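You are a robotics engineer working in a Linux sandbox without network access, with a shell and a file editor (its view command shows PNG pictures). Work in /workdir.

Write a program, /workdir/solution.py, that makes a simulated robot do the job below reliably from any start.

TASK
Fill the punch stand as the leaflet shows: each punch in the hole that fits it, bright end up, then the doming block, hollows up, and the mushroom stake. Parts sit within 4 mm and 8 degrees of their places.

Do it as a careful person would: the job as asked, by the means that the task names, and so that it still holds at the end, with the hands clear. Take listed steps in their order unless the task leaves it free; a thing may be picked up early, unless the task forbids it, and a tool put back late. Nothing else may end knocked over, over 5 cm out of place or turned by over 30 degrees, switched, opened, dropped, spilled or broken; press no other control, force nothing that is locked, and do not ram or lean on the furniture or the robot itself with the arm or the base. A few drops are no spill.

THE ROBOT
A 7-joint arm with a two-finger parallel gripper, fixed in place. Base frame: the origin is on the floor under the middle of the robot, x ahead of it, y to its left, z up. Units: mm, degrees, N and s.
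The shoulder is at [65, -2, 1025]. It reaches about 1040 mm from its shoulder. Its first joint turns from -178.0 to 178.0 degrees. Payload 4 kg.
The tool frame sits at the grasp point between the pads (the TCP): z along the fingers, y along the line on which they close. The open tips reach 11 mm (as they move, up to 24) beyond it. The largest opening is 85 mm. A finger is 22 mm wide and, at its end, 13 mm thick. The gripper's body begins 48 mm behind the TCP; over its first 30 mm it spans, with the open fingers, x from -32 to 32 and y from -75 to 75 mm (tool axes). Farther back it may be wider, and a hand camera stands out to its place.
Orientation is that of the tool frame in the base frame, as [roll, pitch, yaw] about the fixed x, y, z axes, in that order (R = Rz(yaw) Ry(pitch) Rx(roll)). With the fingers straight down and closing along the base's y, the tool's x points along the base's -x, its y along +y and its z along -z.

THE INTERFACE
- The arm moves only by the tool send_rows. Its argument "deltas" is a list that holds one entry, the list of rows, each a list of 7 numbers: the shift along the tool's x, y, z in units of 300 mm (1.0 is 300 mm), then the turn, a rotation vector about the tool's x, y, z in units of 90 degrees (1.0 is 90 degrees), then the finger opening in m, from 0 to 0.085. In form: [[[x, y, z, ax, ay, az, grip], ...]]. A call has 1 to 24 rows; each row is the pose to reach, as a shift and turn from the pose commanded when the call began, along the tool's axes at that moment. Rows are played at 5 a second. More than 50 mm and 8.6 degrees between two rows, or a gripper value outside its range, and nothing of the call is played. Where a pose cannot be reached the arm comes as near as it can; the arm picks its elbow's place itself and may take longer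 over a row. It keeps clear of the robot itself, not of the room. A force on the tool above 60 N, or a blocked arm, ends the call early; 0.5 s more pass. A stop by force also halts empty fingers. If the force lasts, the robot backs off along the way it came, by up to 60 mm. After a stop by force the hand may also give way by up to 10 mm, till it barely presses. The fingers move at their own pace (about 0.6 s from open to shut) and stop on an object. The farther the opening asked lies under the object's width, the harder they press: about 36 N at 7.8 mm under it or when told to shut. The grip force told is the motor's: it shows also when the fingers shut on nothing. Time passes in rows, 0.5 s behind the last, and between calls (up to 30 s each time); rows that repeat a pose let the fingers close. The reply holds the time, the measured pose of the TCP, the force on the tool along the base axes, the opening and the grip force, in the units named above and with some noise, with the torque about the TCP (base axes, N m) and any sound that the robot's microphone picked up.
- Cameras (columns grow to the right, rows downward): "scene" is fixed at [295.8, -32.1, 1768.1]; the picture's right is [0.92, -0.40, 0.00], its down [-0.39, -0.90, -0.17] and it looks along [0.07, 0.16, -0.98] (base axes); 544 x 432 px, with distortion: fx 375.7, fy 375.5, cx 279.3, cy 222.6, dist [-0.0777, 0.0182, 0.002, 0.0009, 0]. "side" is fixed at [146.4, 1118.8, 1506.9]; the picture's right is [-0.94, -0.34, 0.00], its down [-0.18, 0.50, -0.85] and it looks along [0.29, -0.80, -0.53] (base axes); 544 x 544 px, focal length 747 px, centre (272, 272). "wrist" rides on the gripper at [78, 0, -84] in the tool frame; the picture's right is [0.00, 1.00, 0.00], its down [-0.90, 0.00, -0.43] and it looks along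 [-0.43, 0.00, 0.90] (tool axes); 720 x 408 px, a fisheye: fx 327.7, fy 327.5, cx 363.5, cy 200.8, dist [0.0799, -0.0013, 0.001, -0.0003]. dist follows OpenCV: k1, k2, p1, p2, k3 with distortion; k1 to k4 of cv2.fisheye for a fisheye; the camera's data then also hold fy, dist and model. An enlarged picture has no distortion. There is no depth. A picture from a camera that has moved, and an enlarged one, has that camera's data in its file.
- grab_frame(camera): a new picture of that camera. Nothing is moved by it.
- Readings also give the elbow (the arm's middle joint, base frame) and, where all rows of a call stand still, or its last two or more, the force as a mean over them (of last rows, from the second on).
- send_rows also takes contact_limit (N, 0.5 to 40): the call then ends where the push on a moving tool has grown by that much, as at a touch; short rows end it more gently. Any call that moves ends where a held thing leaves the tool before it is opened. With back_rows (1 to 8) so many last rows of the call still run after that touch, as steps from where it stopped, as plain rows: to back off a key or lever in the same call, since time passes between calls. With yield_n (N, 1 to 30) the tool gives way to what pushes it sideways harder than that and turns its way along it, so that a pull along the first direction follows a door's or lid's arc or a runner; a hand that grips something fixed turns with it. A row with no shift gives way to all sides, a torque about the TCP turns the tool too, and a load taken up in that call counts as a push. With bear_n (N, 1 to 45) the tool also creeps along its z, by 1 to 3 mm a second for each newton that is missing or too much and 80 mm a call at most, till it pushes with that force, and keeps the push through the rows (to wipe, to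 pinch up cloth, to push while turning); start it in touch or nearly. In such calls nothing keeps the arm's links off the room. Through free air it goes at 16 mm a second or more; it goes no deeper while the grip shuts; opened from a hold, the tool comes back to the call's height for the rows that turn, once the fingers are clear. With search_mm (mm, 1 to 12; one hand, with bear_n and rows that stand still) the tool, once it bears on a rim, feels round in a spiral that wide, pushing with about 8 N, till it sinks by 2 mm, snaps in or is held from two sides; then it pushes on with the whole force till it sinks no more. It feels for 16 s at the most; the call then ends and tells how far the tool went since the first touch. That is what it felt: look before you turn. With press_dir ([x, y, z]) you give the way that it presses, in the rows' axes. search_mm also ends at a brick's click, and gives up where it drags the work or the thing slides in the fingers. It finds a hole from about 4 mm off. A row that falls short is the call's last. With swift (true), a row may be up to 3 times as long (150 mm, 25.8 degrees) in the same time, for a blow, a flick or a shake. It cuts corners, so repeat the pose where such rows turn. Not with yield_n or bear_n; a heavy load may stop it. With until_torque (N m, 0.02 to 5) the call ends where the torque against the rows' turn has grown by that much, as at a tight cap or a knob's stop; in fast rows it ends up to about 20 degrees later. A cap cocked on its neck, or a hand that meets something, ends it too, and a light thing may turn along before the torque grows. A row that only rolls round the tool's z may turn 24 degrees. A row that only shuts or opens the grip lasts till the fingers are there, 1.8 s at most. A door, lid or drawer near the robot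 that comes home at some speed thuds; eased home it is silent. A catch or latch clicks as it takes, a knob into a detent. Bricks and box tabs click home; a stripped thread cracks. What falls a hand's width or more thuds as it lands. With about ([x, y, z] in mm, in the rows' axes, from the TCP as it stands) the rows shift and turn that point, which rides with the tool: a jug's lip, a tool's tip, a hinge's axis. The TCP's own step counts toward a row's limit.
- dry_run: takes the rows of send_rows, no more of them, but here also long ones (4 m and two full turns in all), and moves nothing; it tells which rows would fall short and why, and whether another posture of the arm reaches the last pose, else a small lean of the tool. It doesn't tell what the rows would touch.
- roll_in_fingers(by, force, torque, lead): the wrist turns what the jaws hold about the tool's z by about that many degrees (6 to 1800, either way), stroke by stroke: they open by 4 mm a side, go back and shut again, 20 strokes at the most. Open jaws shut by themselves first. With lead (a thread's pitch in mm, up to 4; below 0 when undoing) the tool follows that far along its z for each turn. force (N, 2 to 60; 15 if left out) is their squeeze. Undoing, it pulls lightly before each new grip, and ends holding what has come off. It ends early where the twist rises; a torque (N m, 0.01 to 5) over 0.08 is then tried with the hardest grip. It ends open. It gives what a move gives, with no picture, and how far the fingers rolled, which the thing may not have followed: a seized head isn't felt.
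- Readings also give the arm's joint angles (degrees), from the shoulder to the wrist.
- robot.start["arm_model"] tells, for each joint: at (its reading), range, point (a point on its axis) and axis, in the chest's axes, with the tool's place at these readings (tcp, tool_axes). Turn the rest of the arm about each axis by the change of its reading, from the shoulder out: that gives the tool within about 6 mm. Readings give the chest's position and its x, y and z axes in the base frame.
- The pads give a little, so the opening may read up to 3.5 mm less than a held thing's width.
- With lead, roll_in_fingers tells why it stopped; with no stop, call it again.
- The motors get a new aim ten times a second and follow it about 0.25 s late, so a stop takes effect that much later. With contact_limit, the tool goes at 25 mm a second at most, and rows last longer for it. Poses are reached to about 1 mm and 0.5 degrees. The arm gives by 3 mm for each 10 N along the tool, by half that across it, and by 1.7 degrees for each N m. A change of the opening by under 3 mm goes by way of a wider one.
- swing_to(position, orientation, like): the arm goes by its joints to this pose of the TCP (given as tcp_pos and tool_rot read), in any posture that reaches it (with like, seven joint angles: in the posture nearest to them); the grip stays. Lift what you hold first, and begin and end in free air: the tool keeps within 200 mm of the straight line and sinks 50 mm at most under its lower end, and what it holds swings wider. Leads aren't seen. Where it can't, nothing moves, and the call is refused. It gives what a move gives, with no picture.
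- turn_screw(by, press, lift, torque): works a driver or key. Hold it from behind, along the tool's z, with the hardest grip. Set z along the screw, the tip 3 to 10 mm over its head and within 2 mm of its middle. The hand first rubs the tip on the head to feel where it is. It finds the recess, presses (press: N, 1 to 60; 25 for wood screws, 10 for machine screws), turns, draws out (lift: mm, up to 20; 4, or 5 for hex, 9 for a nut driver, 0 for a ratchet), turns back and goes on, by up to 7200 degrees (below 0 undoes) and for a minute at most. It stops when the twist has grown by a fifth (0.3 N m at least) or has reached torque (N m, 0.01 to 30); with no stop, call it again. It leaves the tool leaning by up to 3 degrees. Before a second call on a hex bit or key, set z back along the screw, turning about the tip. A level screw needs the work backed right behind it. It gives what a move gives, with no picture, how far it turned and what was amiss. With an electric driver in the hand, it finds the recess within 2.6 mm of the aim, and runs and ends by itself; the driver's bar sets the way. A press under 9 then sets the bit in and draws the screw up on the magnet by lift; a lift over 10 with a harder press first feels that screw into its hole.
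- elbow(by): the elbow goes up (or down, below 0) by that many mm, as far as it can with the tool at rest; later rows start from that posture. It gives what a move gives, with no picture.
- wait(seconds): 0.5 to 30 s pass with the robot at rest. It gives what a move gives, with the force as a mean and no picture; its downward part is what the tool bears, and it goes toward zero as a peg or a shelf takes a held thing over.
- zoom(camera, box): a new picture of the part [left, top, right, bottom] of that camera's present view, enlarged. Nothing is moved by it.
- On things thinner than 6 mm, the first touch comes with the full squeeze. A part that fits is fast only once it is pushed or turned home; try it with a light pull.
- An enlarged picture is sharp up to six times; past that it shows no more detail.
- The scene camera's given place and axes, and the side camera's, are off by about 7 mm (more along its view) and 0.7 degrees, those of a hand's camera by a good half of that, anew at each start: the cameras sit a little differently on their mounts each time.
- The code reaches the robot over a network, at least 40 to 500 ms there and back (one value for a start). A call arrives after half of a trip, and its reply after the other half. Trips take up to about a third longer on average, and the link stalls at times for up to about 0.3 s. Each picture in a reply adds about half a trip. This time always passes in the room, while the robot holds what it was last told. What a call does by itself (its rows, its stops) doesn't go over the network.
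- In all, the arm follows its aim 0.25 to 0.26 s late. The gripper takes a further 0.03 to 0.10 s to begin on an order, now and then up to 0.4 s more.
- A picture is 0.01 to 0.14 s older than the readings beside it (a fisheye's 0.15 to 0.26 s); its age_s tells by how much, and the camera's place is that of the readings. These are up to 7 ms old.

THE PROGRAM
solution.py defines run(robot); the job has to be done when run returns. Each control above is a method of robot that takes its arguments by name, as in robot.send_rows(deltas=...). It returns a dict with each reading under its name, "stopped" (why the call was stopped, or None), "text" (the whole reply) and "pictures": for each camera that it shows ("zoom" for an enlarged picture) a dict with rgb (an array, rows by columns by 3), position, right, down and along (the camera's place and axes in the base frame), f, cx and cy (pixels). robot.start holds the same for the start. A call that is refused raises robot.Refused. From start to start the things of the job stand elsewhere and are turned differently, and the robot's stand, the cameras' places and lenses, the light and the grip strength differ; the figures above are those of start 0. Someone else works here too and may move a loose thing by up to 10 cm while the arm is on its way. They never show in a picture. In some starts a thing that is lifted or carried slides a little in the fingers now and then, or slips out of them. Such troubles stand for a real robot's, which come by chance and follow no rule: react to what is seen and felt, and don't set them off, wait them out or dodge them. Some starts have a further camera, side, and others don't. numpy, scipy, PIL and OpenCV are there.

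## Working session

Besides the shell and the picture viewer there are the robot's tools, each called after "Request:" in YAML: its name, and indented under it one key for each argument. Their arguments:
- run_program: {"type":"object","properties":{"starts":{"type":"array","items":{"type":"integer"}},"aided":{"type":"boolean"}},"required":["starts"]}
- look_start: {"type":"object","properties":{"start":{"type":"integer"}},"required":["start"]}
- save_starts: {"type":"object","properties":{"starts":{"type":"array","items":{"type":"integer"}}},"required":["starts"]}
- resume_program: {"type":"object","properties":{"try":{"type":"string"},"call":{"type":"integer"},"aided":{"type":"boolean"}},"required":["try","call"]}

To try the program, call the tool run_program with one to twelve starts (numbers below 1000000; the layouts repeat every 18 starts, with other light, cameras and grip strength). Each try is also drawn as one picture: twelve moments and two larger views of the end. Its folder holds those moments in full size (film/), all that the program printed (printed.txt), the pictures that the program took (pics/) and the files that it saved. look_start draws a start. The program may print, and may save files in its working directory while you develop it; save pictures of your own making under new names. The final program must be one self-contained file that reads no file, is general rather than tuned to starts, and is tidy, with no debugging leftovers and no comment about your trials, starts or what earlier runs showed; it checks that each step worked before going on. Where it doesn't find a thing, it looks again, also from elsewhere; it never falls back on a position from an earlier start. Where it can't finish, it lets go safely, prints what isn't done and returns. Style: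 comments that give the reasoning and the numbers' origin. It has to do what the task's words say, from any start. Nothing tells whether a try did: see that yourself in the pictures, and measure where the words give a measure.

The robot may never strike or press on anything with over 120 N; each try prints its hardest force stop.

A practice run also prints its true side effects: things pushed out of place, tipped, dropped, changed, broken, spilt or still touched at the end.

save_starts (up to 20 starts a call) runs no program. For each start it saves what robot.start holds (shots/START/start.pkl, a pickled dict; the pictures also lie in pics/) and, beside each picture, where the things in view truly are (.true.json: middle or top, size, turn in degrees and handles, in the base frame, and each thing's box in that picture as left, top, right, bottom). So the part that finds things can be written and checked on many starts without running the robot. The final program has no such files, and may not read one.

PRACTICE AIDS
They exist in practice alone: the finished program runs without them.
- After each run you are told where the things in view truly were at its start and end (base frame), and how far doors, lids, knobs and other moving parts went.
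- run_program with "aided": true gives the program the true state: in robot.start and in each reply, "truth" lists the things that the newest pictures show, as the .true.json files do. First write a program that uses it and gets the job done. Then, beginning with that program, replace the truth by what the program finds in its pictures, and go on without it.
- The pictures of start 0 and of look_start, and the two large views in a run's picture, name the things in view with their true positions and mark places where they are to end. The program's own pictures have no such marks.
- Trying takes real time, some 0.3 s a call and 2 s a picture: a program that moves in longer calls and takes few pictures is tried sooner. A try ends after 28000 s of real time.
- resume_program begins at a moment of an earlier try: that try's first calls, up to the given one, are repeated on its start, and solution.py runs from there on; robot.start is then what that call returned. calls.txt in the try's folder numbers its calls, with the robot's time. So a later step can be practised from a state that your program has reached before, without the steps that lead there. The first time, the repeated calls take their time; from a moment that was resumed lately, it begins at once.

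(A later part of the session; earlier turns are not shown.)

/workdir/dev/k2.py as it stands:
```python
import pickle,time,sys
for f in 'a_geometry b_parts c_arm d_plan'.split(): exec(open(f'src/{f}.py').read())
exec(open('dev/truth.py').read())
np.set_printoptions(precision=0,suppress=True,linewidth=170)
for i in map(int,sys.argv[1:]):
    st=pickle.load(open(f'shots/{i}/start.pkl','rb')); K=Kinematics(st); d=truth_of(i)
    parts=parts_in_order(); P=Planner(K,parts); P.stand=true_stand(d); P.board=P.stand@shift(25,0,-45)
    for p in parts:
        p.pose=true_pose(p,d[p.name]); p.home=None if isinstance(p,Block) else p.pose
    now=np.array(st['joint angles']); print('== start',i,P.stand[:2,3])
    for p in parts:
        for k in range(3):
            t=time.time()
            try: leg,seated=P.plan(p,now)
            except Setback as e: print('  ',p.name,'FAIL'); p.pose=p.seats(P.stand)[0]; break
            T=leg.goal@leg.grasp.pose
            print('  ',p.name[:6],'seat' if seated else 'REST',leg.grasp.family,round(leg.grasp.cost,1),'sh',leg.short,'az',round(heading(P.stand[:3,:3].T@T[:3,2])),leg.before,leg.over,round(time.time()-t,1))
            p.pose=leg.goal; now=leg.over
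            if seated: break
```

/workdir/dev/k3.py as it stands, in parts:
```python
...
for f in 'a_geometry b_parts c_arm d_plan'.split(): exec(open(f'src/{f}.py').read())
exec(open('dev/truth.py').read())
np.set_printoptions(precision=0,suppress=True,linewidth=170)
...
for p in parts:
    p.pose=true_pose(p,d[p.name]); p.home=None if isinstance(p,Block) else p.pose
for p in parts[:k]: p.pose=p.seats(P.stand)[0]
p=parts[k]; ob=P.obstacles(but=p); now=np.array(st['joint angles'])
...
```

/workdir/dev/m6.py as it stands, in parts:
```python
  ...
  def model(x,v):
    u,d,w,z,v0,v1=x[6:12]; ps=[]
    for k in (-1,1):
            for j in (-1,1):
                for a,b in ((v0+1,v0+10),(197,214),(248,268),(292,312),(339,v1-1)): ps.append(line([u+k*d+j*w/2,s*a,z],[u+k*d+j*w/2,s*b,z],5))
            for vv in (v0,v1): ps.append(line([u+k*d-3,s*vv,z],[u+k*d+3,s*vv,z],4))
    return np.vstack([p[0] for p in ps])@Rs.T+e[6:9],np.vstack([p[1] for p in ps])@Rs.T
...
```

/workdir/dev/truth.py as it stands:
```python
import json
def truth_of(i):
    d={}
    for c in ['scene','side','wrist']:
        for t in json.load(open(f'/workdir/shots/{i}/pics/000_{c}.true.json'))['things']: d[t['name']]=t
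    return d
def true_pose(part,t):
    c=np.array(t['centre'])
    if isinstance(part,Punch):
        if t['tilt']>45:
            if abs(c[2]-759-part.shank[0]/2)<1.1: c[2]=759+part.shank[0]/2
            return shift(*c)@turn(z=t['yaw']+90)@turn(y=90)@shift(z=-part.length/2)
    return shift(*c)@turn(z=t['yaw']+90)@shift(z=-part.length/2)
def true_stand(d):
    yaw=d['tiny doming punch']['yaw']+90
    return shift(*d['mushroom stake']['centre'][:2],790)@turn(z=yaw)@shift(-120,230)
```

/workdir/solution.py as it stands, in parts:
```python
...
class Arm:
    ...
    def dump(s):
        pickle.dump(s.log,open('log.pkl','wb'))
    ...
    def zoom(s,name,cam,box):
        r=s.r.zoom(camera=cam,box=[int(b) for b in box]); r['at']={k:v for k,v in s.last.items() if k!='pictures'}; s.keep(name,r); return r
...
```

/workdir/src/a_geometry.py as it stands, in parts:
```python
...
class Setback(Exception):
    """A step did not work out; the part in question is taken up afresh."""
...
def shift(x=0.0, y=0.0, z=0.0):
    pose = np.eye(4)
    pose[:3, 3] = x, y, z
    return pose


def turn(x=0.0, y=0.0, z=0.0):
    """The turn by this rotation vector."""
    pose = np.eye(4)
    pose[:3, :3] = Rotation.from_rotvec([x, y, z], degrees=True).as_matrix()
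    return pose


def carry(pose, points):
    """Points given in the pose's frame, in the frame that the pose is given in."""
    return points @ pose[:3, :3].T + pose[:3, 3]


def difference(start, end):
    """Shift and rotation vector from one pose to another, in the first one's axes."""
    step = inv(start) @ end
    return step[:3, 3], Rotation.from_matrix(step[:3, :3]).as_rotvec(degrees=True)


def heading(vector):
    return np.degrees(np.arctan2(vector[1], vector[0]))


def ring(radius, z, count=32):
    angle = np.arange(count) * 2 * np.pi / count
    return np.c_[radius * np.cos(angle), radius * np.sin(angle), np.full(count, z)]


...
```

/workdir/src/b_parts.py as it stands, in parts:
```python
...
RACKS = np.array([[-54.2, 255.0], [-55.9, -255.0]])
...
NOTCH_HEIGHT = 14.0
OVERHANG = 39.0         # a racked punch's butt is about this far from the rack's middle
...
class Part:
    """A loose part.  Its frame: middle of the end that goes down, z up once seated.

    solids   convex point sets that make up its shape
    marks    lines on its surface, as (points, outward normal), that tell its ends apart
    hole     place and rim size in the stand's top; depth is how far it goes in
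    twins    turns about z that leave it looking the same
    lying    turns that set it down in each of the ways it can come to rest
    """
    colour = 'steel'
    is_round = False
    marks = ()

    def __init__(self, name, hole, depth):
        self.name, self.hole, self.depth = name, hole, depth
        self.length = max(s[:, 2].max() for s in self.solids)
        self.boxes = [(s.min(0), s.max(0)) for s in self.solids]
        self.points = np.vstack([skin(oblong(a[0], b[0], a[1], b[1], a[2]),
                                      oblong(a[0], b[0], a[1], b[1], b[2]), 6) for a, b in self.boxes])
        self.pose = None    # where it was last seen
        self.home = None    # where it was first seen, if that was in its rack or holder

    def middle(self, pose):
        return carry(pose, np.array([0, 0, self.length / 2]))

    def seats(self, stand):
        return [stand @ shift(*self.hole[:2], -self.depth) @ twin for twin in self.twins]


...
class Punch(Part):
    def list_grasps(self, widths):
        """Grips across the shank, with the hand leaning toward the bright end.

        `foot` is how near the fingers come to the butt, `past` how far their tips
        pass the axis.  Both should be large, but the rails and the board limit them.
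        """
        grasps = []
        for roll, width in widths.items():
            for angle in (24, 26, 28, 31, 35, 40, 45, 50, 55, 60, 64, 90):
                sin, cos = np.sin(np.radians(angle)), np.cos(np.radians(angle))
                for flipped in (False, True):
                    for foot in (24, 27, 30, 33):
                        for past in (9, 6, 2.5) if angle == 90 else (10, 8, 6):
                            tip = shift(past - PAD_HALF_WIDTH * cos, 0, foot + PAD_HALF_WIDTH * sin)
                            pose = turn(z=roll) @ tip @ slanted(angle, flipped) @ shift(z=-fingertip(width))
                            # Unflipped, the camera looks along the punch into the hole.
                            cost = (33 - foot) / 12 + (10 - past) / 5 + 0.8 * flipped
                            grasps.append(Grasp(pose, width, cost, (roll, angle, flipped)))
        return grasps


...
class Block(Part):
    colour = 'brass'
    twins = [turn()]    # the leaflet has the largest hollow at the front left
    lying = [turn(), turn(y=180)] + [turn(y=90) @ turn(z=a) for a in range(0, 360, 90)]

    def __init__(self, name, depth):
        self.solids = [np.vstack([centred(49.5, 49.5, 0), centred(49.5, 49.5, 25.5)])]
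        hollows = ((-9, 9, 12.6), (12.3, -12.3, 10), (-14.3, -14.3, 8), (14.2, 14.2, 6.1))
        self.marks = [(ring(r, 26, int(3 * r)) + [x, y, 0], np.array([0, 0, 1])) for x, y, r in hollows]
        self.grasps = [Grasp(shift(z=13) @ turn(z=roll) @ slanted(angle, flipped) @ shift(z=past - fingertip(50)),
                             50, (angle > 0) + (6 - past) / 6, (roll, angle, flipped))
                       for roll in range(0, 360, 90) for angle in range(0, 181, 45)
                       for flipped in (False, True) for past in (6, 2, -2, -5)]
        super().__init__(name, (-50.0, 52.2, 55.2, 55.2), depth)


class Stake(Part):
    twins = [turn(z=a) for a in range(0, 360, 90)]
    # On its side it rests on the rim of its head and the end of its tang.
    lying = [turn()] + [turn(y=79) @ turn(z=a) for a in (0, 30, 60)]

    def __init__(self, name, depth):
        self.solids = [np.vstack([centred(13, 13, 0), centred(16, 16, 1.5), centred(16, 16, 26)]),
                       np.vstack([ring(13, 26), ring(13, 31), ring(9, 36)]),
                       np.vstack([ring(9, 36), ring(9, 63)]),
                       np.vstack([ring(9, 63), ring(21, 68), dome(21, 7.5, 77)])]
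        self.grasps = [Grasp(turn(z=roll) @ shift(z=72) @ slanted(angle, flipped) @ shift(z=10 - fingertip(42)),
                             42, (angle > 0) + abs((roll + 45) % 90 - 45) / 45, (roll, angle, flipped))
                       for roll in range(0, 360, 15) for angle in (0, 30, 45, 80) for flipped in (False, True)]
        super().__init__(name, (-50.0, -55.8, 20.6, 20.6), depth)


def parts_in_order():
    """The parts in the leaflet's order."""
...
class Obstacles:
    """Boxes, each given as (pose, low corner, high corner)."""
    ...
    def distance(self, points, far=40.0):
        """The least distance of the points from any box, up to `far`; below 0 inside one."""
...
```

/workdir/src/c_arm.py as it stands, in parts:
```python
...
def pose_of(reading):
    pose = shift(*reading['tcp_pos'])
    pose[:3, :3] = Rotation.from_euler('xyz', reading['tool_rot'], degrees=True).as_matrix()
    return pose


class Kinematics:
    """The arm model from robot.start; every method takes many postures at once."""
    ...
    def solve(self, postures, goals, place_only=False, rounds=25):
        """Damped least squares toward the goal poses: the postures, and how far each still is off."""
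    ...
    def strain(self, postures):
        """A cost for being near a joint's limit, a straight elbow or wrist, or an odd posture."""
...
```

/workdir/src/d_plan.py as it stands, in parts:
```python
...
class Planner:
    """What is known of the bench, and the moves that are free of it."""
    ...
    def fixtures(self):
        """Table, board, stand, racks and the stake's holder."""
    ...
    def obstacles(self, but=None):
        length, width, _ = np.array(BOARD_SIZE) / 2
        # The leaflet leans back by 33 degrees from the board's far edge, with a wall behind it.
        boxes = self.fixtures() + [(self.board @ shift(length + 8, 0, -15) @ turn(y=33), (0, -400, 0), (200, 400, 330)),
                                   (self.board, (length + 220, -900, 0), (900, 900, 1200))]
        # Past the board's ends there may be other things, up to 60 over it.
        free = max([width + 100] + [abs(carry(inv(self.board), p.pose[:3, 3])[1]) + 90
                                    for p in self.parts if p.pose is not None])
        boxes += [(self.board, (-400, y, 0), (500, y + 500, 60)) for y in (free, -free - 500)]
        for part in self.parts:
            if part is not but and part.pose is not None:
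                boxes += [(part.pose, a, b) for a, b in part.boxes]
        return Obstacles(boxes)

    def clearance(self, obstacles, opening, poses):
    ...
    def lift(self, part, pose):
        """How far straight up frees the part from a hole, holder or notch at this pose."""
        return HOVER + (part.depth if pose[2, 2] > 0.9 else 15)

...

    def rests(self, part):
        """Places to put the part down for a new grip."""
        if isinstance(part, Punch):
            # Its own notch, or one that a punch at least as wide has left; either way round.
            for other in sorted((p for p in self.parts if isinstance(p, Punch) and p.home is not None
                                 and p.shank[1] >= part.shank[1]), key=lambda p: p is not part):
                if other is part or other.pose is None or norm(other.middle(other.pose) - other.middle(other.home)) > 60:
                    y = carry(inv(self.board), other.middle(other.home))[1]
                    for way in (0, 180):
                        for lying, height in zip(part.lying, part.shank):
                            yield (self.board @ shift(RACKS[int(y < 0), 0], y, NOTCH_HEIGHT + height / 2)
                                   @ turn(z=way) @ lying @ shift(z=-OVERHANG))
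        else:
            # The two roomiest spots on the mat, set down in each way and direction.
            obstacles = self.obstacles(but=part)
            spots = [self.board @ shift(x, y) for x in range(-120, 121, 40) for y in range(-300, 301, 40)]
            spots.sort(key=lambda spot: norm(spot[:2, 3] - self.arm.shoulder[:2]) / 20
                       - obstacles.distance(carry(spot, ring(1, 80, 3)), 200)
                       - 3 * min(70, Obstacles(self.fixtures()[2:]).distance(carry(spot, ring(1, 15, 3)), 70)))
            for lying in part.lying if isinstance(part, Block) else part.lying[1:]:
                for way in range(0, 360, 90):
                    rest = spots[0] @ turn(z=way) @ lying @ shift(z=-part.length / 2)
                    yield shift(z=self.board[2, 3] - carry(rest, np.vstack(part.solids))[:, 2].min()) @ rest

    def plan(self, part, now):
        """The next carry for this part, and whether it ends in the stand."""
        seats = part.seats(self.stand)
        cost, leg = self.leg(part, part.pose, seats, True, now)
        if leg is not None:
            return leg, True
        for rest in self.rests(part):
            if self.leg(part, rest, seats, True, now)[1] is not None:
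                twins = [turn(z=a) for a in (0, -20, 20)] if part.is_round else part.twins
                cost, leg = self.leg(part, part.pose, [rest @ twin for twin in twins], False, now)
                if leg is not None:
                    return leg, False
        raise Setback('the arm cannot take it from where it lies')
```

```bash
cd /workdir; python3 - <<'E'
b=open('src/b_parts.py').read()
b=b.replace("""        self.boxes = [(s.min(0)""","""        self.width = 2 * max(s[:, 1].max() for s in self.solids)
        self.boxes = [(s.min(0)""")
open('src/b_parts.py','w').write(b)
d=open('src/d_plan.py').read()
d=d.replace("p.shank[1] >= part.shank[1])","p.width >= part.width)")
open('src/d_plan.py','w').write(d)
E
python3 dev/k3.py 3 6 2>&1 | cut -c1-150 | head -90
```

```text
src [ 408. -227.  762.] [1. 0. 0.] [ 0.  0. -1.]
   (0, 40, True) 1.9 0 [(None, None)]
   (0, 45, True) 1.7 10 [(None, None)]
   (0, 50, False) 1.3 21 [(None, None)]
   (0, 50, True) 1.6 23 [(None, None)]
   (0, 55, False) 1.1 21 [(None, None)]
   (0, 55, True) 1.9 27 [(None, None)]
   (0, 60, False) 1.2 20 [(None, None)]
   (0, 60, True) 2.0 27 [(None, None)]
   (0, 64, False) 1.0 25 [(None, None)]
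   (0, 64, True) 1.8 27 [(None, None)]
   (0, 90, False) 0.7 27 [(None, None)]
   (0, 90, True) 1.5 31 [(None, None)]
src [ 407. -227.  762.] [1. 0. 0.] [ 0.  0. -1.]
   (0, 40, True) 1.9 0 [(None, None)]
   (0, 45, True) 1.6 12 [(None, None)]
   (0, 50, False) 1.3 21 [(None, None)]
   (0, 50, True) 1.6 23 [(None, None)]
   (0, 55, False) 1.1 20 [(None, None)]
   (0, 55, True) 1.9 27 [(None, None)]
   (0, 60, False) 0.9 20 [(None, None)]
   (0, 60, True) 1.7 27 [(None, None)]
   (0, 64, False) 0.9 25 [(None, None)]
   (0, 64, True) 1.7 27 [(None, None)]
   (0, 90, False) 0.7 27 [(None, None)]
   (0, 90, True) 1.5 31 [(None, None)]
src [ 407. -227.  767.] [1. 0. 0.] [ 0.  1. -0.]
   (270, 40, True) 1.3 0 [(None, None), (None, None)]
   (270, 45, True) 1.3 5 [(None, None), (None, None)]
   (270, 50, False) 0.5 21 [(None, None), (None, None)]
   (270, 50, True) 1.3 26 [(None, None), (None, None)]
   (270, 55, False) 0.5 21 [(None, None), (None, None)]
   (270, 55, True) 1.3 27 [(None, None), (None, None)]
   (270, 60, False) 0.5 20 [(None, None), (None, None)]
   (270, 60, True) 1.3 27 [(None, None), (None, None)]
   (270, 64, False) 0.5 24 [(None, None), (None, None)]
   (270, 64, True) 1.3 27 [(None, None), (None, None)]
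   (270, 90, False) 0.7 27 [(None, None), (None, None)]
   (270, 90, True) 1.5 31 [(None, None), (None, None)]
src [ 485. -227.  762.] [-1.  0.  0.] [-0.  0. -1.]
   (0, 24, True) 2.4 0 [(8, 18), (None, None)]
   (0, 26, True) 2.4 0 [(10, 18), (None, None)]
   (0, 28, True) 2.4 0 [(10, 5), (None, None)]
   (0, 31, False) 2.6 0 [(4, 0), (None, None)]
   (0, 31, True) 2.1 0 [(6, 0), (None, None)]
   (0, 35, False) 1.1 0 [(None, None)]
   (0, 35, True) 1.9 0 [(None, None)]
   (0, 40, False) 1.1 0 [(None, None)]
   (0, 40, True) 1.9 0 [(None, None)]
   (0, 45, False) 0.8 0 [(None, None)]
   (0, 45, True) 1.6 0 [(None, None)]
   (0, 50, False) 0.8 10 [(None, None)]
   (0, 50, True) 1.6 15 [(None, None)]
   (0, 55, False) 1.1 29 [(None, None)]
   (0, 55, True) 1.9 28 [(None, None)]
   (0, 60, False) 0.9 31 [(None, None)]
   (0, 60, True) 1.7 29 [(None, None)]
   (0, 64, False) 0.9 29 [(None, None)]
   (0, 64, True) 1.7 24 [(None, None)]
   (0, 90, False) 0.7 31 [(None, None)]
   (0, 90, True) 1.5 27 [(None, None)]
src [ 485. -227.  767.] [-1.  0.  0.] [-0. -1. -0.]
   (270, 24, True) 1.6 0 [(14, 32), (None, None)]
   (270, 26, False) 2.2 0 [(12, 34), (None, None)]
   (270, 26, True) 1.5 0 [(None, None), (None, None)]
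   (270, 28, False) 1.1 0 [(None, None), (None, None)]
   (270, 28, True) 1.4 0 [(None, None), (None, None)]
   (270, 31, False) 0.8 0 [(None, None), (None, None)]
   (270, 31, True) 1.3 0 [(None, None), (None, None)]
   (270, 35, False) 0.5 0 [(None, None), (None, None)]
   (270, 35, True) 1.3 0 [(None, None), (None, None)]
   (270, 40, False) 0.5 0 [(None, None), (None, None)]
   (270, 40, True) 1.3 0 [(None, None), (None, None)]
   (270, 45, False) 0.5 0 [(None, None), (None, None)]
   (270, 45, True) 1.3 0 [(None, None), (None, None)]
   (270, 50, False) 0.5 7 [(None, None), (None, None)]
   (270, 50, True) 1.3 13 [(None, None), (None, None)]
   (270, 55, False) 0.5 28 [(None, None), (None, None)]
   (270, 55, True) 1.3 28 [(None, None), (None, None)]
   (270, 60, False) 0.5 31 [(None, None), (None, None)]
   (270, 60, True) 1.3 28 [(None, None), (None, None)]
   (270, 64, False) 0.5 29 [(None, None), (None, None)]
   (270, 64, True) 1.3 24 [(None, None), (None, None)]
   (270, 90, False) 0.7 31 [(None, None), (None, None)]
   (270, 90, True) 1.5 27 [(None, None), (None, None)]
```

```bash
cd /workdir; python3 - <<'E'
b=open('src/b_parts.py').read()
b=b.replace("for past in (9, 6, 2.5) if angle == 90 else (10, 8, 6):","for past in (10, 8, 6, 4, 2):")
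b=b.replace("(10 - past) / 5 + 0.8 * flipped","((10 - past) / 4.5) ** 2 + 0.8 * flipped")
b=b.replace("for angle in range(0, 181, 45)","for angle in (0, 15, 30, 45, 90, 135, 180)")
b=b.replace("50, (angle > 0) + (6 - past) / 6,","50, min(angle, 45) / 45 + (6 - past) / 6,")
open('src/b_parts.py','w').write(b)
d=open('src/d_plan.py').read()
i=d.index("    def rests(self"); j=d.index("    def plan(self")
d=d[:i]+'''    def rests(self, part):
        """Places to put the part down for a new grip."""
        # A punch's own notch, or one that a punch at least as wide has left; either way round.
        for other in sorted(self.parts, key=lambda p: p is not part) if isinstance(part, Punch) else ():
            if isinstance(other, Punch) and other.notch is not None and other.width >= part.width:
                notch = self.board @ other.notch
                if all(p is part or p.pose is None or norm(p.middle(p.pose) - notch[:3, 3]) > 40 for p in self.parts):
                    for way in (0, 180):
                        for lying, height in zip(part.lying, part.shank):
                            yield notch @ shift(z=height / 2) @ turn(z=way) @ lying @ shift(z=-OVERHANG)
        # What does not roll can also go on the mat, at the roomiest spot of either half.
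        things = Obstacles(self.fixtures()[2:] + self.others(part))
        for side in () if part.is_round else (1, -1):
            spots = [self.board @ shift(x, side * y) for x in range(-130, 131, 20) for y in range(0, 321, 20)]
            spot = max(spots, key=lambda s: things.distance(carry(s, ring(1, 15, 3)), 80)
                       - norm(s[:2, 3] - self.arm.shoulder[:2]) / 20)
            for lying in part.lying[:part.steady]:
                for way in range(0, 360, 45):
                    rest = spot @ turn(z=way) @ lying @ shift(z=-part.length / 2)
                    rest = shift(z=self.board[2, 3] - carry(rest, np.vstack(part.solids))[:, 2].min()) @ rest
                    if things.distance(carry(rest, part.points)) > 8:
                        yield rest

    def vantage(self, target, distance, tilt, yaw, now):
        """A route to where the camera sees the target about `tilt` from above, the hand turned about to `yaw`."""
        wishes = np.array([(t, y) for t in range(-30, 51, 10) for y in range(-180, 180, 30)], float)
        goals = np.array([shift(*target) @ turn(z=y) @ turn(y=180 - t) @ turn(z=90) @ shift(z=-distance)
                          for t, y in wishes]) @ inv(CAMERA)
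        cost = np.abs(wishes[:, 0] - tilt) / 8
        if yaw is not None:
            cost += np.abs((wishes[:, 1] - yaw + 180) % 360 - 180) / 30
        seeds = np.tile([heading(target - self.arm.shoulder), 35, 0, 85, 0, 60, 0], (len(goals), 1))
        seeds[:, 6] = seeds[:, 0] - wishes[:, 1]
        postures, off = self.arm.solve(np.vstack([seeds, np.tile(now, (len(goals), 1))]), np.vstack([goals, goals]))
        postures = (postures + 180) % 360 - 180
        cost = np.tile(cost, 2) + self.arm.strain(postures) + np.abs(postures - now).max(1) / 150
        hand, obstacles = self.hand(FULL_OPENING), self.obstacles()
        for i in np.argsort(cost):
            if off[i] < 1 and np.isfinite(cost[i]):
                if obstacles.distance(carry(self.arm.pose(postures[i]), hand)) > 25:
                    return postures[i]
        raise Setback('there is no place to look from')

'''+d[j:]
d=d.replace("""        for part in self.parts:
            if part is not but and part.pose is not None:
                boxes += [(part.pose, a, b) for a, b in part.boxes]
        return Obstacles(boxes)
""","""        return Obstacles(boxes + self.others(but))

    def others(self, but):
        return [(p.pose, a, b) for p in self.parts if p is not but and p.pose is not None for a, b in p.boxes]
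""")
open('src/d_plan.py','w').write(d)
b=open('src/b_parts.py').read()
b=b.replace("""        self.home = None    # where it was first seen, if that was in its rack or holder
""","""        self.notch = None   # the middle of the notch that it came from, in the board's frame
""")
b=b.replace("    marks = ()\n","    marks = ()\n    steady = 1\n")
b=b.replace("""    lying    turns that set it down in each of the ways it can come to rest
""","""    lying    turns that set it down in each of the ways it can come to rest; the first
             `steady` of them are fit for putting it down on the mat
""")
b=b.replace("""    lying = [turn(), turn(y=180)] + [turn(y=90) @ turn(z=a) for a in range(0, 360, 90)]
""","""    lying = [turn()] + [turn(y=90) @ turn(z=a) for a in range(0, 360, 90)] + [turn(y=180)]
    steady = 5
""")
b=b.replace("lying = [turn()] + [turn(y=79) @ turn(z=a) for a in (0, 30, 60)]","lying = [turn(y=79) @ turn(z=a) for a in (0, 30, 60)] + [turn()]")
open('src/b_parts.py','w').write(b)
k=open('dev/k2.py').read()
k=k.replace("p.home=None if isinstance(p,Block) else p.pose","p.notch=notch_of(p,P.board)")
open('dev/k2.py','w').write(k)
k=open('dev/k3.py').read()
k=k.replace("p.home=None if isinstance(p,Block) else p.pose","p.notch=notch_of(p,P.board)")
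open('dev/k3.py','w').write(k)
open('dev/truth.py','a').write('''
def notch_of(p,board):
    if not isinstance(p,Punch): return None
    y=carry(inv(board),p.middle(p.pose))[1]
    return shift(RACKS[int(y<0),0],y,NOTCH_HEIGHT)
''')
E
cat > src/e_motion.py <<'E'
# ---------------------------------------------------------------- moving

class Arm:
    """The robot's controls in terms of poses.  Moves start from the measured pose, which cancels the arm's sag."""

    def __init__(self, robot):
        self.robot, self.reading = robot, robot.start
        self.model = Kinematics(robot.start)
        self.opening = FULL_OPENING     # as last asked for
        self.held = None                # the opening read on the part in the fingers

    @property
    def pose(self):
        return pose_of(self.reading)

    @property
    def posture(self):
        return np.array(self.reading['joint angles'], float)

    def call(self, control, **arguments):
        """Run one control; gives why it stopped early, if it did."""
        try:
            self.reading = getattr(self.robot, control)(**arguments)
        except self.robot.Refused as refusal:
            raise Setback(f'{control} was refused ({refusal})') from refusal
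        if self.held is not None and self.reading['gripper_width'] < self.held / 2:
            self.held = None
            raise Setback('it slipped out of the fingers')
        return self.reading['stopped']

    def move(self, goal, step=15.0, rest=1, **options):
        """Go straight to the pose, `step` mm a row, then stay for `rest` rows."""
        offset, swivel = difference(self.pose, goal)
        count = int(np.clip(np.ceil(max(norm(offset) / step, norm(swivel) / 4)), 1, 24 - rest))
        shares = [k / count for k in range(1, count + 1)] + [1] * rest
        rows = [[*map(float, offset * s / 300), *map(float, swivel * s / 90), self.opening / 1000] for s in shares]
        return self.call('send_rows', deltas=[rows], **options)

    def settle(self, goal):
        """Reach a pose in free air to 0.3 mm and 0.2 degrees, as far as a few corrections allow."""
        for _ in range(3):
            offset, swivel = difference(self.pose, goal)
            if norm(offset) < 0.3 and norm(swivel) < 0.2:
                return
            if self.move(goal, rest=2):
                raise Setback('the arm was stopped')
        if norm(difference(self.pose, goal)[0]) > 2:
            raise Setback('the arm does not get there')

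    def grip(self, opening):
        """Set the fingers, and give them time to get there."""
        self.opening = float(min(opening, FULL_OPENING))
        self.held = None
        self.move(self.pose, rest=3)
        return self.reading['gripper_width']

    def follow(self, route):
        for posture in route:
            pose = self.model.pose(posture)
            angles = Rotation.from_matrix(pose[:3, :3]).as_euler('xyz', degrees=True)
            if self.call('swing_to', position=pose[:3, 3].tolist(), orientation=angles.tolist(), like=posture.tolist()):
                raise Setback('the arm was stopped on its way')


E
(python3 dev/k2.py 0 1 2 3 5 6 7 > /tmp/k_a.txt 2>&1 &) ; python3 dev/k2.py 9 10 11 12 15 16 17 > /tmp/k_b.txt 2>&1; sleep 30; cat /tmp/k_a.txt /tmp/k_b.txt | sed 's/\[.*\] *\[.*\]//' | awk '/^==/{printf "\n%s\n",$0;next}{printf "%s;",$0}'
```

```text
== start 0 [477. 102.]
   tiny d seat (0, 60, False) 0.8 sh 10.0 az -60  2.5;   small  seat (0, 64, False) 0.8 sh 10.0 az 120  2.1;   medium seat (0, 64, False) 0.7 sh 6.0 az 60  1.4;   big do seat (0, 64, False) 0.2 sh 0.0 az 100  0.5;   narrow seat (0, 24, True) 2.1 sh 6.0 az 0  1.2;   wide l REST (0, 60, False) 0.5 sh 0.0 az 0  7.8;   wide l seat (0, 24, True) 1.5 sh 6.0 az 0  1.1;   slim p REST (0, 90, False) 0.5 sh 0.0 az 180  7.0;   slim p seat (0, 24, True) 2.3 sh 8.0 az 0  0.9;   broad  REST (0, 90, False) 0.2 sh 0.0 az 180  2.6;   broad  seat (0, 26, True) 2.1 sh 6.0 az 0  0.9;   doming seat (0, 0, False) 0.0 sh 4.0 az 0  0.5;   mushro seat (0, 0, False) 0.0 sh 0.0 az 0  0.6;
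== start 1 [527. 202.]
   tiny d seat (0, 64, False) 0.9 sh 10.0 az -60  0.6;   small  seat (0, 64, False) 0.8 sh 10.0 az 120  0.8;   medium REST (0, 90, False) 0.5 sh 0.0 az 90  4.2;   medium seat (0, 50, False) 1.5 sh 10.0 az 80  2.5;   big do seat (0, 64, False) 0.2 sh 0.0 az 100  0.4;   narrow seat (0, 50, False) 0.7 sh 6.0 az 0  1.0;   wide l seat (0, 55, False) 0.5 sh 6.0 az 0  0.8;   slim p REST (0, 90, False) 0.5 sh 0.0 az 180  6.1;   slim p seat (0, 35, False) 0.9 sh 10.0 az 0  1.4;   broad  REST (0, 90, False) 0.2 sh 0.0 az 180  1.1;   broad  seat (0, 31, False) 1.8 sh 0.0 az 0  0.8;   doming seat (180, 0, True) 0.0 sh 4.0 az 180  0.7;   mushro seat (270, 0, False) 0.0 sh 0.0 az -90  0.7;
== start 2 [577. 152.]
   tiny d REST (0, 90, False) 0.5 sh 0.0 az 90  3.9;   tiny d seat (0, 60, False) 1.3 sh 6.0 az 60  1.5;   small  seat (0, 60, False) 0.8 sh 10.0 az 100  3.4;   medium REST (0, 90, False) 0.5 sh 0.0 az 90  5.2;   medium seat (0, 50, False) 1.5 sh 10.0 az 80  2.3;   big do seat (0, 64, False) 0.2 sh 0.0 az 100  1.2;   narrow seat (0, 45, False) 0.7 sh 6.0 az 0  1.0;   wide l seat (0, 60, False) 0.5 sh 6.0 az 0  0.5;   slim p REST (0, 90, False) 0.5 sh 0.0 az 180  2.0;   slim p seat (0, 50, False) 0.8 sh 10.0 az 0  0.6;   broad  REST (0, 90, False) 0.2 sh 0.0 az 180  1.4;   broad  seat (0, 35, False) 0.9 sh 8.0 az 0  1.1;   doming REST (0, 15, False) 0.3 sh 0.0 az 0  0.8;   doming seat (180, 0, True) 0.0 sh 4.0 az 180  0.4;   mushro seat (180, 0, True) 0.0 sh 0.0 az 180  1.1;
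== start 3 [477.  52.]
   tiny d seat (0, 55, False) 0.8 sh 10.0 az -60  3.1;   small  seat (0, 60, False) 0.8 sh 10.0 az 100  6.0;   medium seat (0, 64, False) 0.7 sh 6.0 az 60  1.6;   big do seat (0, 64, False) 0.2 sh 0.0 az 100  0.8;   narrow seat (0, 31, False) 1.8 sh 0.0 az 0  1.0;   wide l REST (0, 64, False) 0.5 sh 0.0 az 0  6.5;   wide l seat (0, 24, True) 1.5 sh 6.0 az 0  1.0;   slim p REST (0, 64, False) 0.7 sh 0.0 az 0  6.7;   slim p seat (0, 24, True) 2.3 sh 8.0 az 0  1.0;   broad  REST (0, 60, False) 0.7 sh 0.0 az 0  3.7;   broad  seat (0, 24, True) 2.3 sh 8.0 az 0  1.3;   doming seat (0, 0, True) 0.0 sh 4.0 az 0  0.8;   mushro seat (90, 0, False) 0.0 sh 0.0 az 90  1.4;
== start 5 [527. 102.]
   tiny d seat (0, 60, False) 0.8 sh 10.0 az -60  1.1;   small  seat (0, 60, False) 0.8 sh 10.0 az 100  3.2;   medium REST (0, 90, False) 0.5 sh 0.0 az 90  5.4;   medium seat (0, 50, False) 1.5 sh 10.0 az 80  2.7;   big do seat (0, 64, False) 0.2 sh 0.0 az 100  0.8;   narrow seat (0, 35, False) 0.9 sh 10.0 az 0  1.3;   wide l REST (0, 64, False) 0.5 sh 0.0 az 0  4.9;   wide l seat (0, 40, False) 0.5 sh 6.0 az 0  0.8;   slim p REST (0, 64, False) 0.7 sh 0.0 az 0  4.8;   slim p seat (0, 24, True) 2.3 sh 8.0 az 0  0.9;   broad  REST (0, 90, False) 0.2 sh 0.0 az 180  1.8;   broad  seat (0, 26, True) 2.1 sh 6.0 az 0  1.2;   doming seat (0, 0, False) 0.0 sh 4.0 az 0  0.8;   mushro seat (0, 0, False) 0.0 sh 0.0 az 0  1.5;
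== start 6 [527. 202.]
   tiny d seat (0, 64, False) 0.9 sh 10.0 az -60  0.9;   small  seat (0, 64, False) 0.8 sh 10.0 az 120  1.1;   medium REST (0, 90, False) 0.5 sh 0.0 az 90  5.0;   medium seat (0, 50, False) 1.5 sh 10.0 az 80  3.7;   big do seat (0, 64, False) 0.2 sh 0.0 az 100  0.5;   narrow seat (0, 50, False) 0.7 sh 6.0 az 0  1.7;   wide l seat (0, 55, False) 0.5 sh 6.0 az 0  1.2;   slim p REST (0, 90, False) 0.5 sh 0.0 az 180  6.5;   slim p seat (0, 35, False) 0.9 sh 10.0 az 0  1.9;   broad  REST (0, 90, False) 0.2 sh 0.0 az 180  1.9;   broad  seat (0, 28, True) 1.7 sh 8.0 az 0  1.6;   doming REST (0, 30, True) 0.7 sh 0.0 az 0  1.2;   doming seat (0, 0, False) 0.0 sh 4.0 az 0  0.4;   mushro seat (180, 0, True) 0.0 sh 0.0 az 180  0.8;
== start 7 [577. 102.]
   tiny d seat (0, 64, False) 0.9 sh 10.0 az -60  1.0;   small  seat (0, 50, False) 0.7 sh 6.0 az -20  8.6;   medium REST (0, 90, False) 0.5 sh 0.0 az 90  8.1;   medium seat (0, 50, False) 1.5 sh 10.0 az 80  3.9;   big do seat (0, 64, False) 0.2 sh 0.0 az 40  2.7;   narrow seat (0, 45, False) 0.7 sh 6.0 az 0  1.8;   wide l REST (0, 64, False) 0.5 sh 0.0 az 0  7.6;   wide l seat (0, 40, False) 0.5 sh 6.0 az 0  2.2;   slim p REST (0, 90, False) 0.5 sh 0.0 az 180  4.1;   slim p seat (0, 40, False) 0.9 sh 10.0 az 0  1.5;   broad  REST (0, 90, False) 0.2 sh 0.0 az 180  2.6;   broad  seat (0, 35, False) 0.9 sh 8.0 az 0  1.9;   doming REST (0, 15, False) 0.3 sh 0.0 az 0  1.4;   doming seat (180, 0, True) 0.0 sh 4.0 az 180  0.9;   mushro seat (0, 0, False) 0.0 sh 0.0 az 0  1.2;
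== start 9 [477.  52.]
   tiny d seat (0, 55, False) 0.8 sh 10.0 az -60  3.1;   small  seat (0, 60, False) 0.8 sh 10.0 az 100  5.6;   medium seat (0, 64, False) 0.7 sh 6.0 az 60  1.5;   big do seat (0, 64, False) 0.2 sh 0.0 az 100  0.8;   narrow seat (0, 26, True) 2.1 sh 6.0 az 0  1.1;   wide l REST (0, 64, False) 0.5 sh 0.0 az 0  5.9;   wide l seat (0, 24, True) 1.5 sh 6.0 az 0  1.0;   slim p REST (0, 64, False) 0.7 sh 0.0 az 0  5.9;   slim p seat (0, 24, True) 2.3 sh 8.0 az 0  1.1;   broad  REST (0, 60, False) 0.7 sh 0.0 az 0  3.3;   broad  seat (0, 24, True) 2.3 sh 8.0 az 0  1.1;   doming seat (0, 0, False) 0.0 sh 4.0 az 0  0.5;   mushro seat (180, 0, True) 0.0 sh 0.0 az 180  1.1;
== start 10 [548. 339.]
   tiny d REST (0, 90, False) 0.5 sh 0.0 az -90  3.4;   tiny d seat (0, 50, False) 2.5 sh 10.0 az -80  2.7;   small  seat (0, 31, False) 1.0 sh 4.0 az 40  4.4;   medium doming punch FAIL;   big do seat (0, 40, False) 0.0 sh 0.0 az 60  2.3;   narrow seat (0, 40, False) 0.7 sh 6.0 az 0  1.1;   wide l REST (0, 90, False) 0.5 sh 0.0 az 180  1.3;   wide l seat (0, 40, False) 0.5 sh 6.0 az 0  1.1;   slim p REST (0, 90, False) 0.5 sh 0.0 az 180  1.3;   slim p seat (0, 45, False) 0.8 sh 10.0 az 0  1.1;   broad  REST (0, 90, False) 0.2 sh 0.0 az 180  1.6;   broad  seat (0, 50, False) 0.7 sh 6.0 az 0  1.1;   doming REST (180, 15, False) 0.3 sh 0.0 az -90  2.2;   doming seat (0, 0, True) 0.0 sh 4.0 az 0  0.6;   mushro seat (0, 30, True) 1.0 sh 0.0 az 0  1.2;
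== start 11 [477. 252.]
   tiny d seat (0, 64, False) 0.9 sh 10.0 az -40  1.2;   small  REST (0, 90, False) 0.5 sh 0.0 az -90  3.5;   small  seat (0, 64, False) 1.3 sh 6.0 az -20  2.7;   medium REST (0, 90, False) 0.5 sh 0.0 az 90  5.3;   medium seat (0, 50, False) 1.5 sh 10.0 az 100  2.8;   big do REST (0, 90, False) 0.2 sh 0.0 az -90  1.4;   big do seat (0, 55, True) 2.3 sh 10.0 az 80  1.3;   narrow seat (0, 60, False) 0.5 sh 6.0 az 0  1.0;   wide l seat (0, 50, False) 0.5 sh 6.0 az 0  1.1;   slim p seat (0, 50, False) 1.3 sh 6.0 az 0  0.9;   broad  REST (0, 90, False) 0.2 sh 0.0 az 180  1.5;   broad  seat (0, 26, True) 2.1 sh 6.0 az 0  1.1;   doming seat (0, 0, True) 0.0 sh 4.0 az 0  0.6;   mushro seat (270, 0, True) 0.0 sh 0.0 az -90  0.7;
== start 12 [577. 102.]
   tiny d seat (0, 64, False) 0.9 sh 10.0 az -60  0.6;   small  seat (0, 50, False) 0.7 sh 6.0 az -20  5.0;   medium REST (0, 90, False) 0.5 sh 0.0 az 90  4.7;   medium seat (0, 50, False) 1.5 sh 10.0 az 80  2.1;   big do seat (0, 64, False) 0.2 sh 0.0 az 40  2.2;   narrow seat (0, 45, False) 0.7 sh 6.0 az 0  1.3;   wide l REST (0, 64, False) 0.5 sh 0.0 az 0  4.1;   wide l seat (0, 40, False) 0.5 sh 6.0 az 0  1.5;   slim p REST (0, 90, False) 0.5 sh 0.0 az 180  2.5;   slim p seat (0, 40, False) 0.9 sh 10.0 az 0  0.9;   broad  REST (0, 90, False) 0.2 sh 0.0 az 180  1.7;   broad  seat (0, 35, False) 0.9 sh 8.0 az 0  1.1;   doming seat (0, 0, False) 0.0 sh 4.0 az 0  0.4;   mushro seat (180, 0, True) 0.0 sh 0.0 az 180  1.2;
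== start 15 [477. 102.]
   tiny d seat (0, 60, False) 0.8 sh 10.0 az -60  2.5;   small  seat (0, 64, False) 0.8 sh 10.0 az 120  2.3;   medium seat (0, 64, False) 0.7 sh 6.0 az 60  1.2;   big do seat (0, 64, False) 0.2 sh 0.0 az 100  0.5;   narrow seat (0, 26, True) 2.1 sh 6.0 az 0  1.5;   wide l REST (0, 60, False) 0.5 sh 0.0 az 0  8.8;   wide l seat (0, 24, True) 1.5 sh 6.0 az 0  1.4;   slim p REST (0, 90, False) 0.5 sh 0.0 az 180  9.1;   slim p seat (0, 24, True) 2.3 sh 8.0 az 0  1.1;   broad  REST (0, 90, False) 0.2 sh 0.0 az 180  3.1;   broad  seat (0, 26, True) 2.1 sh 6.0 az 0  1.1;   doming seat (180, 0, True) 0.0 sh 4.0 az 180  0.8;   mushro seat (180, 0, True) 0.0 sh 0.0 az 180  0.9;
== start 16 [527.  52.]
   tiny d seat (0, 60, False) 0.8 sh 10.0 az -60  2.5;   small  seat (0, 50, False) 0.7 sh 6.0 az 100  7.4;   medium seat (0, 64, False) 0.7 sh 6.0 az 60  0.7;   big do seat (0, 64, False) 0.2 sh 0.0 az 80  2.3;   narrow seat (0, 26, True) 2.1 sh 6.0 az 0  1.4;   wide l REST (0, 60, False) 0.5 sh 0.0 az 0  4.6;   wide l seat (0, 28, False) 0.8 sh 0.0 az 0  1.0;   slim p REST (0, 64, False) 0.7 sh 0.0 az 0  3.4;   slim p seat (0, 24, True) 2.3 sh 8.0 az 0  1.0;   broad  REST (0, 90, False) 0.2 sh 0.0 az 180  2.5;   broad  seat (0, 24, True) 2.3 sh 8.0 az 0  1.4;   doming REST (0, 15, True) 0.3 sh 0.0 az 0  1.0;   doming seat (0, 0, False) 0.0 sh 4.0 az 0  0.6;   mushro seat (0, 0, False) 0.0 sh 0.0 az 0  1.3;
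== start 17 [477.  52.]
   tiny d seat (0, 55, False) 0.8 sh 10.0 az -60  3.4;   small  seat (0, 60, False) 0.8 sh 10.0 az 100  10.8;   medium seat (0, 64, False) 0.7 sh 6.0 az 60  3.0;   big do seat (0, 64, False) 0.2 sh 0.0 az 100  1.1;   narrow seat (0, 24, True) 2.1 sh 6.0 az 0  2.1;   wide l REST (0, 64, False) 0.5 sh 0.0 az 0  8.7;   wide l seat (0, 24, True) 1.5 sh 6.0 az 0  1.3;   slim p REST (0, 64, False) 0.7 sh 0.0 az 0  8.3;   slim p seat (0, 24, True) 2.3 sh 8.0 az 0  1.2;   broad  REST (0, 60, False) 0.7 sh 0.0 az 0  3.0;   broad  seat (0, 24, True) 2.3 sh 8.0 az 0  1.1;   doming seat (0, 0, False) 0.0 sh 4.0 az 0  0.3;   mushro seat (180, 0, True) 0.0 sh 0.0 az 180  1.1;
```

```bash
cd /workdir; python3 - <<'E'
d=open('src/e_motion.py').read()
d=d.replace("""    def __init__(self, robot):
        self.robot, self.reading = robot, robot.start
        self.model = Kinematics(robot.start)
""","""    def __init__(self, robot, planner):
        self.robot, self.planner, self.reading = robot, planner, robot.start
""")
d=d.replace("""    def follow(self, route):
        for posture in route:
            pose = self.model.pose(posture)
""","""    def travel(self, end, part=None, hold=None):
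        \"\"\"Swing to a posture by a free route; `hold` is the tool's pose in the frame of the part that it carries.\"\"\"
        points = self.planner.hand(max(self.opening, self.reading['gripper_width']))
        if part is not None:
            points = np.vstack([points, carry(inv(hold), part.points)])
        route = self.planner.route(self.posture, end, points, self.planner.obstacles(but=part), part is not None)
        if route is None:
            raise Setback('there is no free way for the arm')
        for posture in route:
            pose = self.planner.arm.pose(posture)
""")
open('src/e_motion.py','w').write(d)
E
cat > dev/aided1.py <<'E'
import json, pickle, time
np.set_printoptions(precision=1,suppress=True,linewidth=200)
def true_pose(part,t):
    c=np.array(t['centre'],float)
    if isinstance(part,Punch):
        if t['tilt']>45:
            if abs(c[2]-759-part.shank[0]/2)<1.1: c[2]=759+part.shank[0]/2
            return shift(*c)@turn(z=t['yaw']+90)@turn(y=90)@shift(z=-part.length/2)
    return shift(*c)@turn(z=t['yaw']+90)@shift(z=-part.length/2)
class A:
    def __init__(s,robot):
        s.r=robot; s.parts=parts_in_order(); s.P=Planner(Kinematics(robot.start),s.parts); s.arm=Arm(robot,s.P); s.log=[]
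        s.truth={t['name']:t for t in robot.start['truth']}
        d=s.truth; yaw=d['tiny doming punch']['yaw']+90
        s.P.stand=shift(*d['mushroom stake']['centre'][:2],790)@turn(z=yaw)@shift(-120,230); s.P.board=s.P.stand@shift(25,0,-45)
        for p in s.parts:
            p.pose=true_pose(p,d[p.name])
            if isinstance(p,Punch):
                y=carry(inv(s.P.board),p.middle(p.pose))[1]; p.notch=shift(RACKS[int(y<0),0],y,NOTCH_HEIGHT)
    def st(s,tag):
        r=s.arm.reading; print('   ',tag,r['t'],r['tcp_pos'],r['tool_rot'],'F',r['force'],r['ft_torque'],'w',r['gripper_width'],r['gripper_force'],r['stopped'],np.array(r['joint angles']).round())
    def snap(s,tag,target,radius,**extra):
        lens=s.r.start['pictures']['wrist']; d=carry(inv(s.arm.pose@CAMERA),target)
        th=np.arctan2(norm(d[:2]),d[2]); mid=np.array([lens['cx'],lens['cy']])+lens['f']*th*(1+0.08*th**2)*d[:2]/max(norm(d[:2]),1e-6)
        h=lens['f']*np.arctan(radius/norm(d)); box=np.clip(np.r_[mid-h,mid+h],0,[720,408,720,408])
        r=s.r.zoom(camera='wrist',box=[int(b) for b in box]); p=r['pictures']['zoom']
        for t in r.get('truth',[]): s.truth[t['name']]=t
        q=dict(p); q['png']=cv2.imencode('.png',q.pop('rgb'))[1]
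        s.log.append(dict(tag=tag,pic=q,tool=s.arm.pose,width=s.arm.reading['gripper_width'],truth=r.get('truth'),poses=[p.pose for p in s.parts],stand=s.P.stand,**extra))
    def look(s,tag,target,radius,tilt,yaw=None,dist=300):
        s.arm.travel(s.P.vantage(target,dist,tilt,yaw,s.arm.posture)); s.arm.call('wait',seconds=0.5); s.snap(tag,target,radius)
    def survey(s):
        B=s.P.board; y0=heading(B[:3,0])
        r=s.r.zoom(camera='scene',box=[0,0,544,432]); q=dict(r['pictures']['zoom']); q['png']=cv2.imencode('.png',q.pop('rgb'))[1]; s.log.append(dict(tag='scene',pic=q))
        for y in (255,-255,0): s.look('wide',carry(B,np.array([0,y,15.])),240,0,None,380)
        c=s.P.stand[:3,3]
        for tilt,yaw in ((0,0),(30,90),(30,0),(30,-90)): s.look('stand',c,150,tilt,y0+yaw)
        for t in (carry(B,np.array([-55,255,20.])),carry(B,np.array([-55,-255,20.])),s.parts[9].middle(s.parts[9].pose),s.parts[8].middle(s.parts[8].pose)):
            s.look('top',t,120,0); s.look('side',t,120,40,y0+90*np.sign(carry(inv(B),t)[1]))
    def one(s,k,part):
        arm=s.arm
        t=time.time(); leg,seated=s.P.plan(part,arm.posture); g=leg.grasp
        print(part.name,'seat' if seated else 'rest',g.family,round(g.cost,1),leg.short,'plan',round(time.time()-t,1))
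        arm.grip(g.width+GAP); arm.travel(leg.before); pick=part.pose@g.pose; s.st('before')
        arm.settle(pick@shift(z=-STAND_OFF)); s.snap('before',part.middle(part.pose),62,k=k)
        print('    truth',s.truth[part.name])
        new=true_pose(part,s.truth[part.name])
        if norm(part.middle(new)-part.middle(part.pose))>4:
            print('MOVED'); part.pose=new; return False
        arm.move(pick,contact_limit=12); s.st('at'); arm.settle(pick)
        w=arm.grip(0); s.st('shut'); arm.held=w; hold=inv(part.pose)@arm.pose
        arm.move(shift(z=s.P.lift(part,part.pose))@arm.pose,step=8); s.st('lifted')
        s.snap('held',part.middle(arm.pose@inv(hold)),62,k=k,hold=hold); print('    truth',s.truth[part.name],part.middle(arm.pose@inv(hold)))
        arm.travel(leg.over,part,hold); s.st('over')
        hover=shift(z=s.P.lift(part,leg.goal))@leg.goal
        arm.settle(hover@hold); s.snap('over',part.middle(hover),75,k=k,hold=hold); print('    truth',s.truth[part.name],part.middle(arm.pose@inv(hold)))
        err=np.array(s.truth[part.name]['centre'])-part.middle(arm.pose@inv(hold))
        if norm(err)>1.5:
            print('    CORRECT',err); hold=inv(shift(*err)@arm.pose@inv(hold))@arm.pose; arm.settle(hover@hold)
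        end=shift(z=leg.short if leg.short else -2)@leg.goal@hold
        arm.move(end,step=3,contact_limit=8); s.st('down'); print('    left',(arm.pose-leg.goal@hold)[:3,3])
        arm.grip(g.width+GAP); s.st('open')
        part.pose=leg.goal
        arm.move(arm.pose@shift(z=-STAND_OFF),step=8); s.st('back'); arm.call('wait',seconds=0.5)
        s.snap('after',part.middle(part.pose),62,k=k); print('    truth',s.truth[part.name],part.middle(part.pose))
        if not seated:
            if not isinstance(part,Punch): part.pose=true_pose(part,s.truth[part.name])
            else: part.pose=shift(*(np.array(s.truth[part.name]['centre'])-part.middle(part.pose))*[1,1,0])@part.pose
        return seated
def run(robot):
    a=A(robot)
    try:
        a.survey()
        for k,part in enumerate(a.parts):
            for i in range(3):
                try:
                    if a.one(k,part): break
                except Setback as e:
                    print('SETBACK',e); a.st('setback'); print(a.arm.reading['text'])
                    if 'cannot take' in str(e): break
                    a.arm.call('wait',seconds=1); a.arm.grip(a.arm.reading['gripper_width']+12 if a.arm.reading['gripper_width']>3 else 40); a.arm.move(shift(z=60)@a.arm.pose)
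                    r=robot.grab_frame(camera='scene'); print([t for t in r['truth'] if t['name']==part.name]); break
        a.look('end',a.P.stand[:3,3],160,20)
    finally:
        pickle.dump(a.log,open('log.pkl','wb'))
E
cat src/a_*.py src/b_*.py src/c_*.py src/d_*.py src/e_*.py dev/aided1.py > solution.py; python3 -c "import solution"
```

```text
(no output)
```

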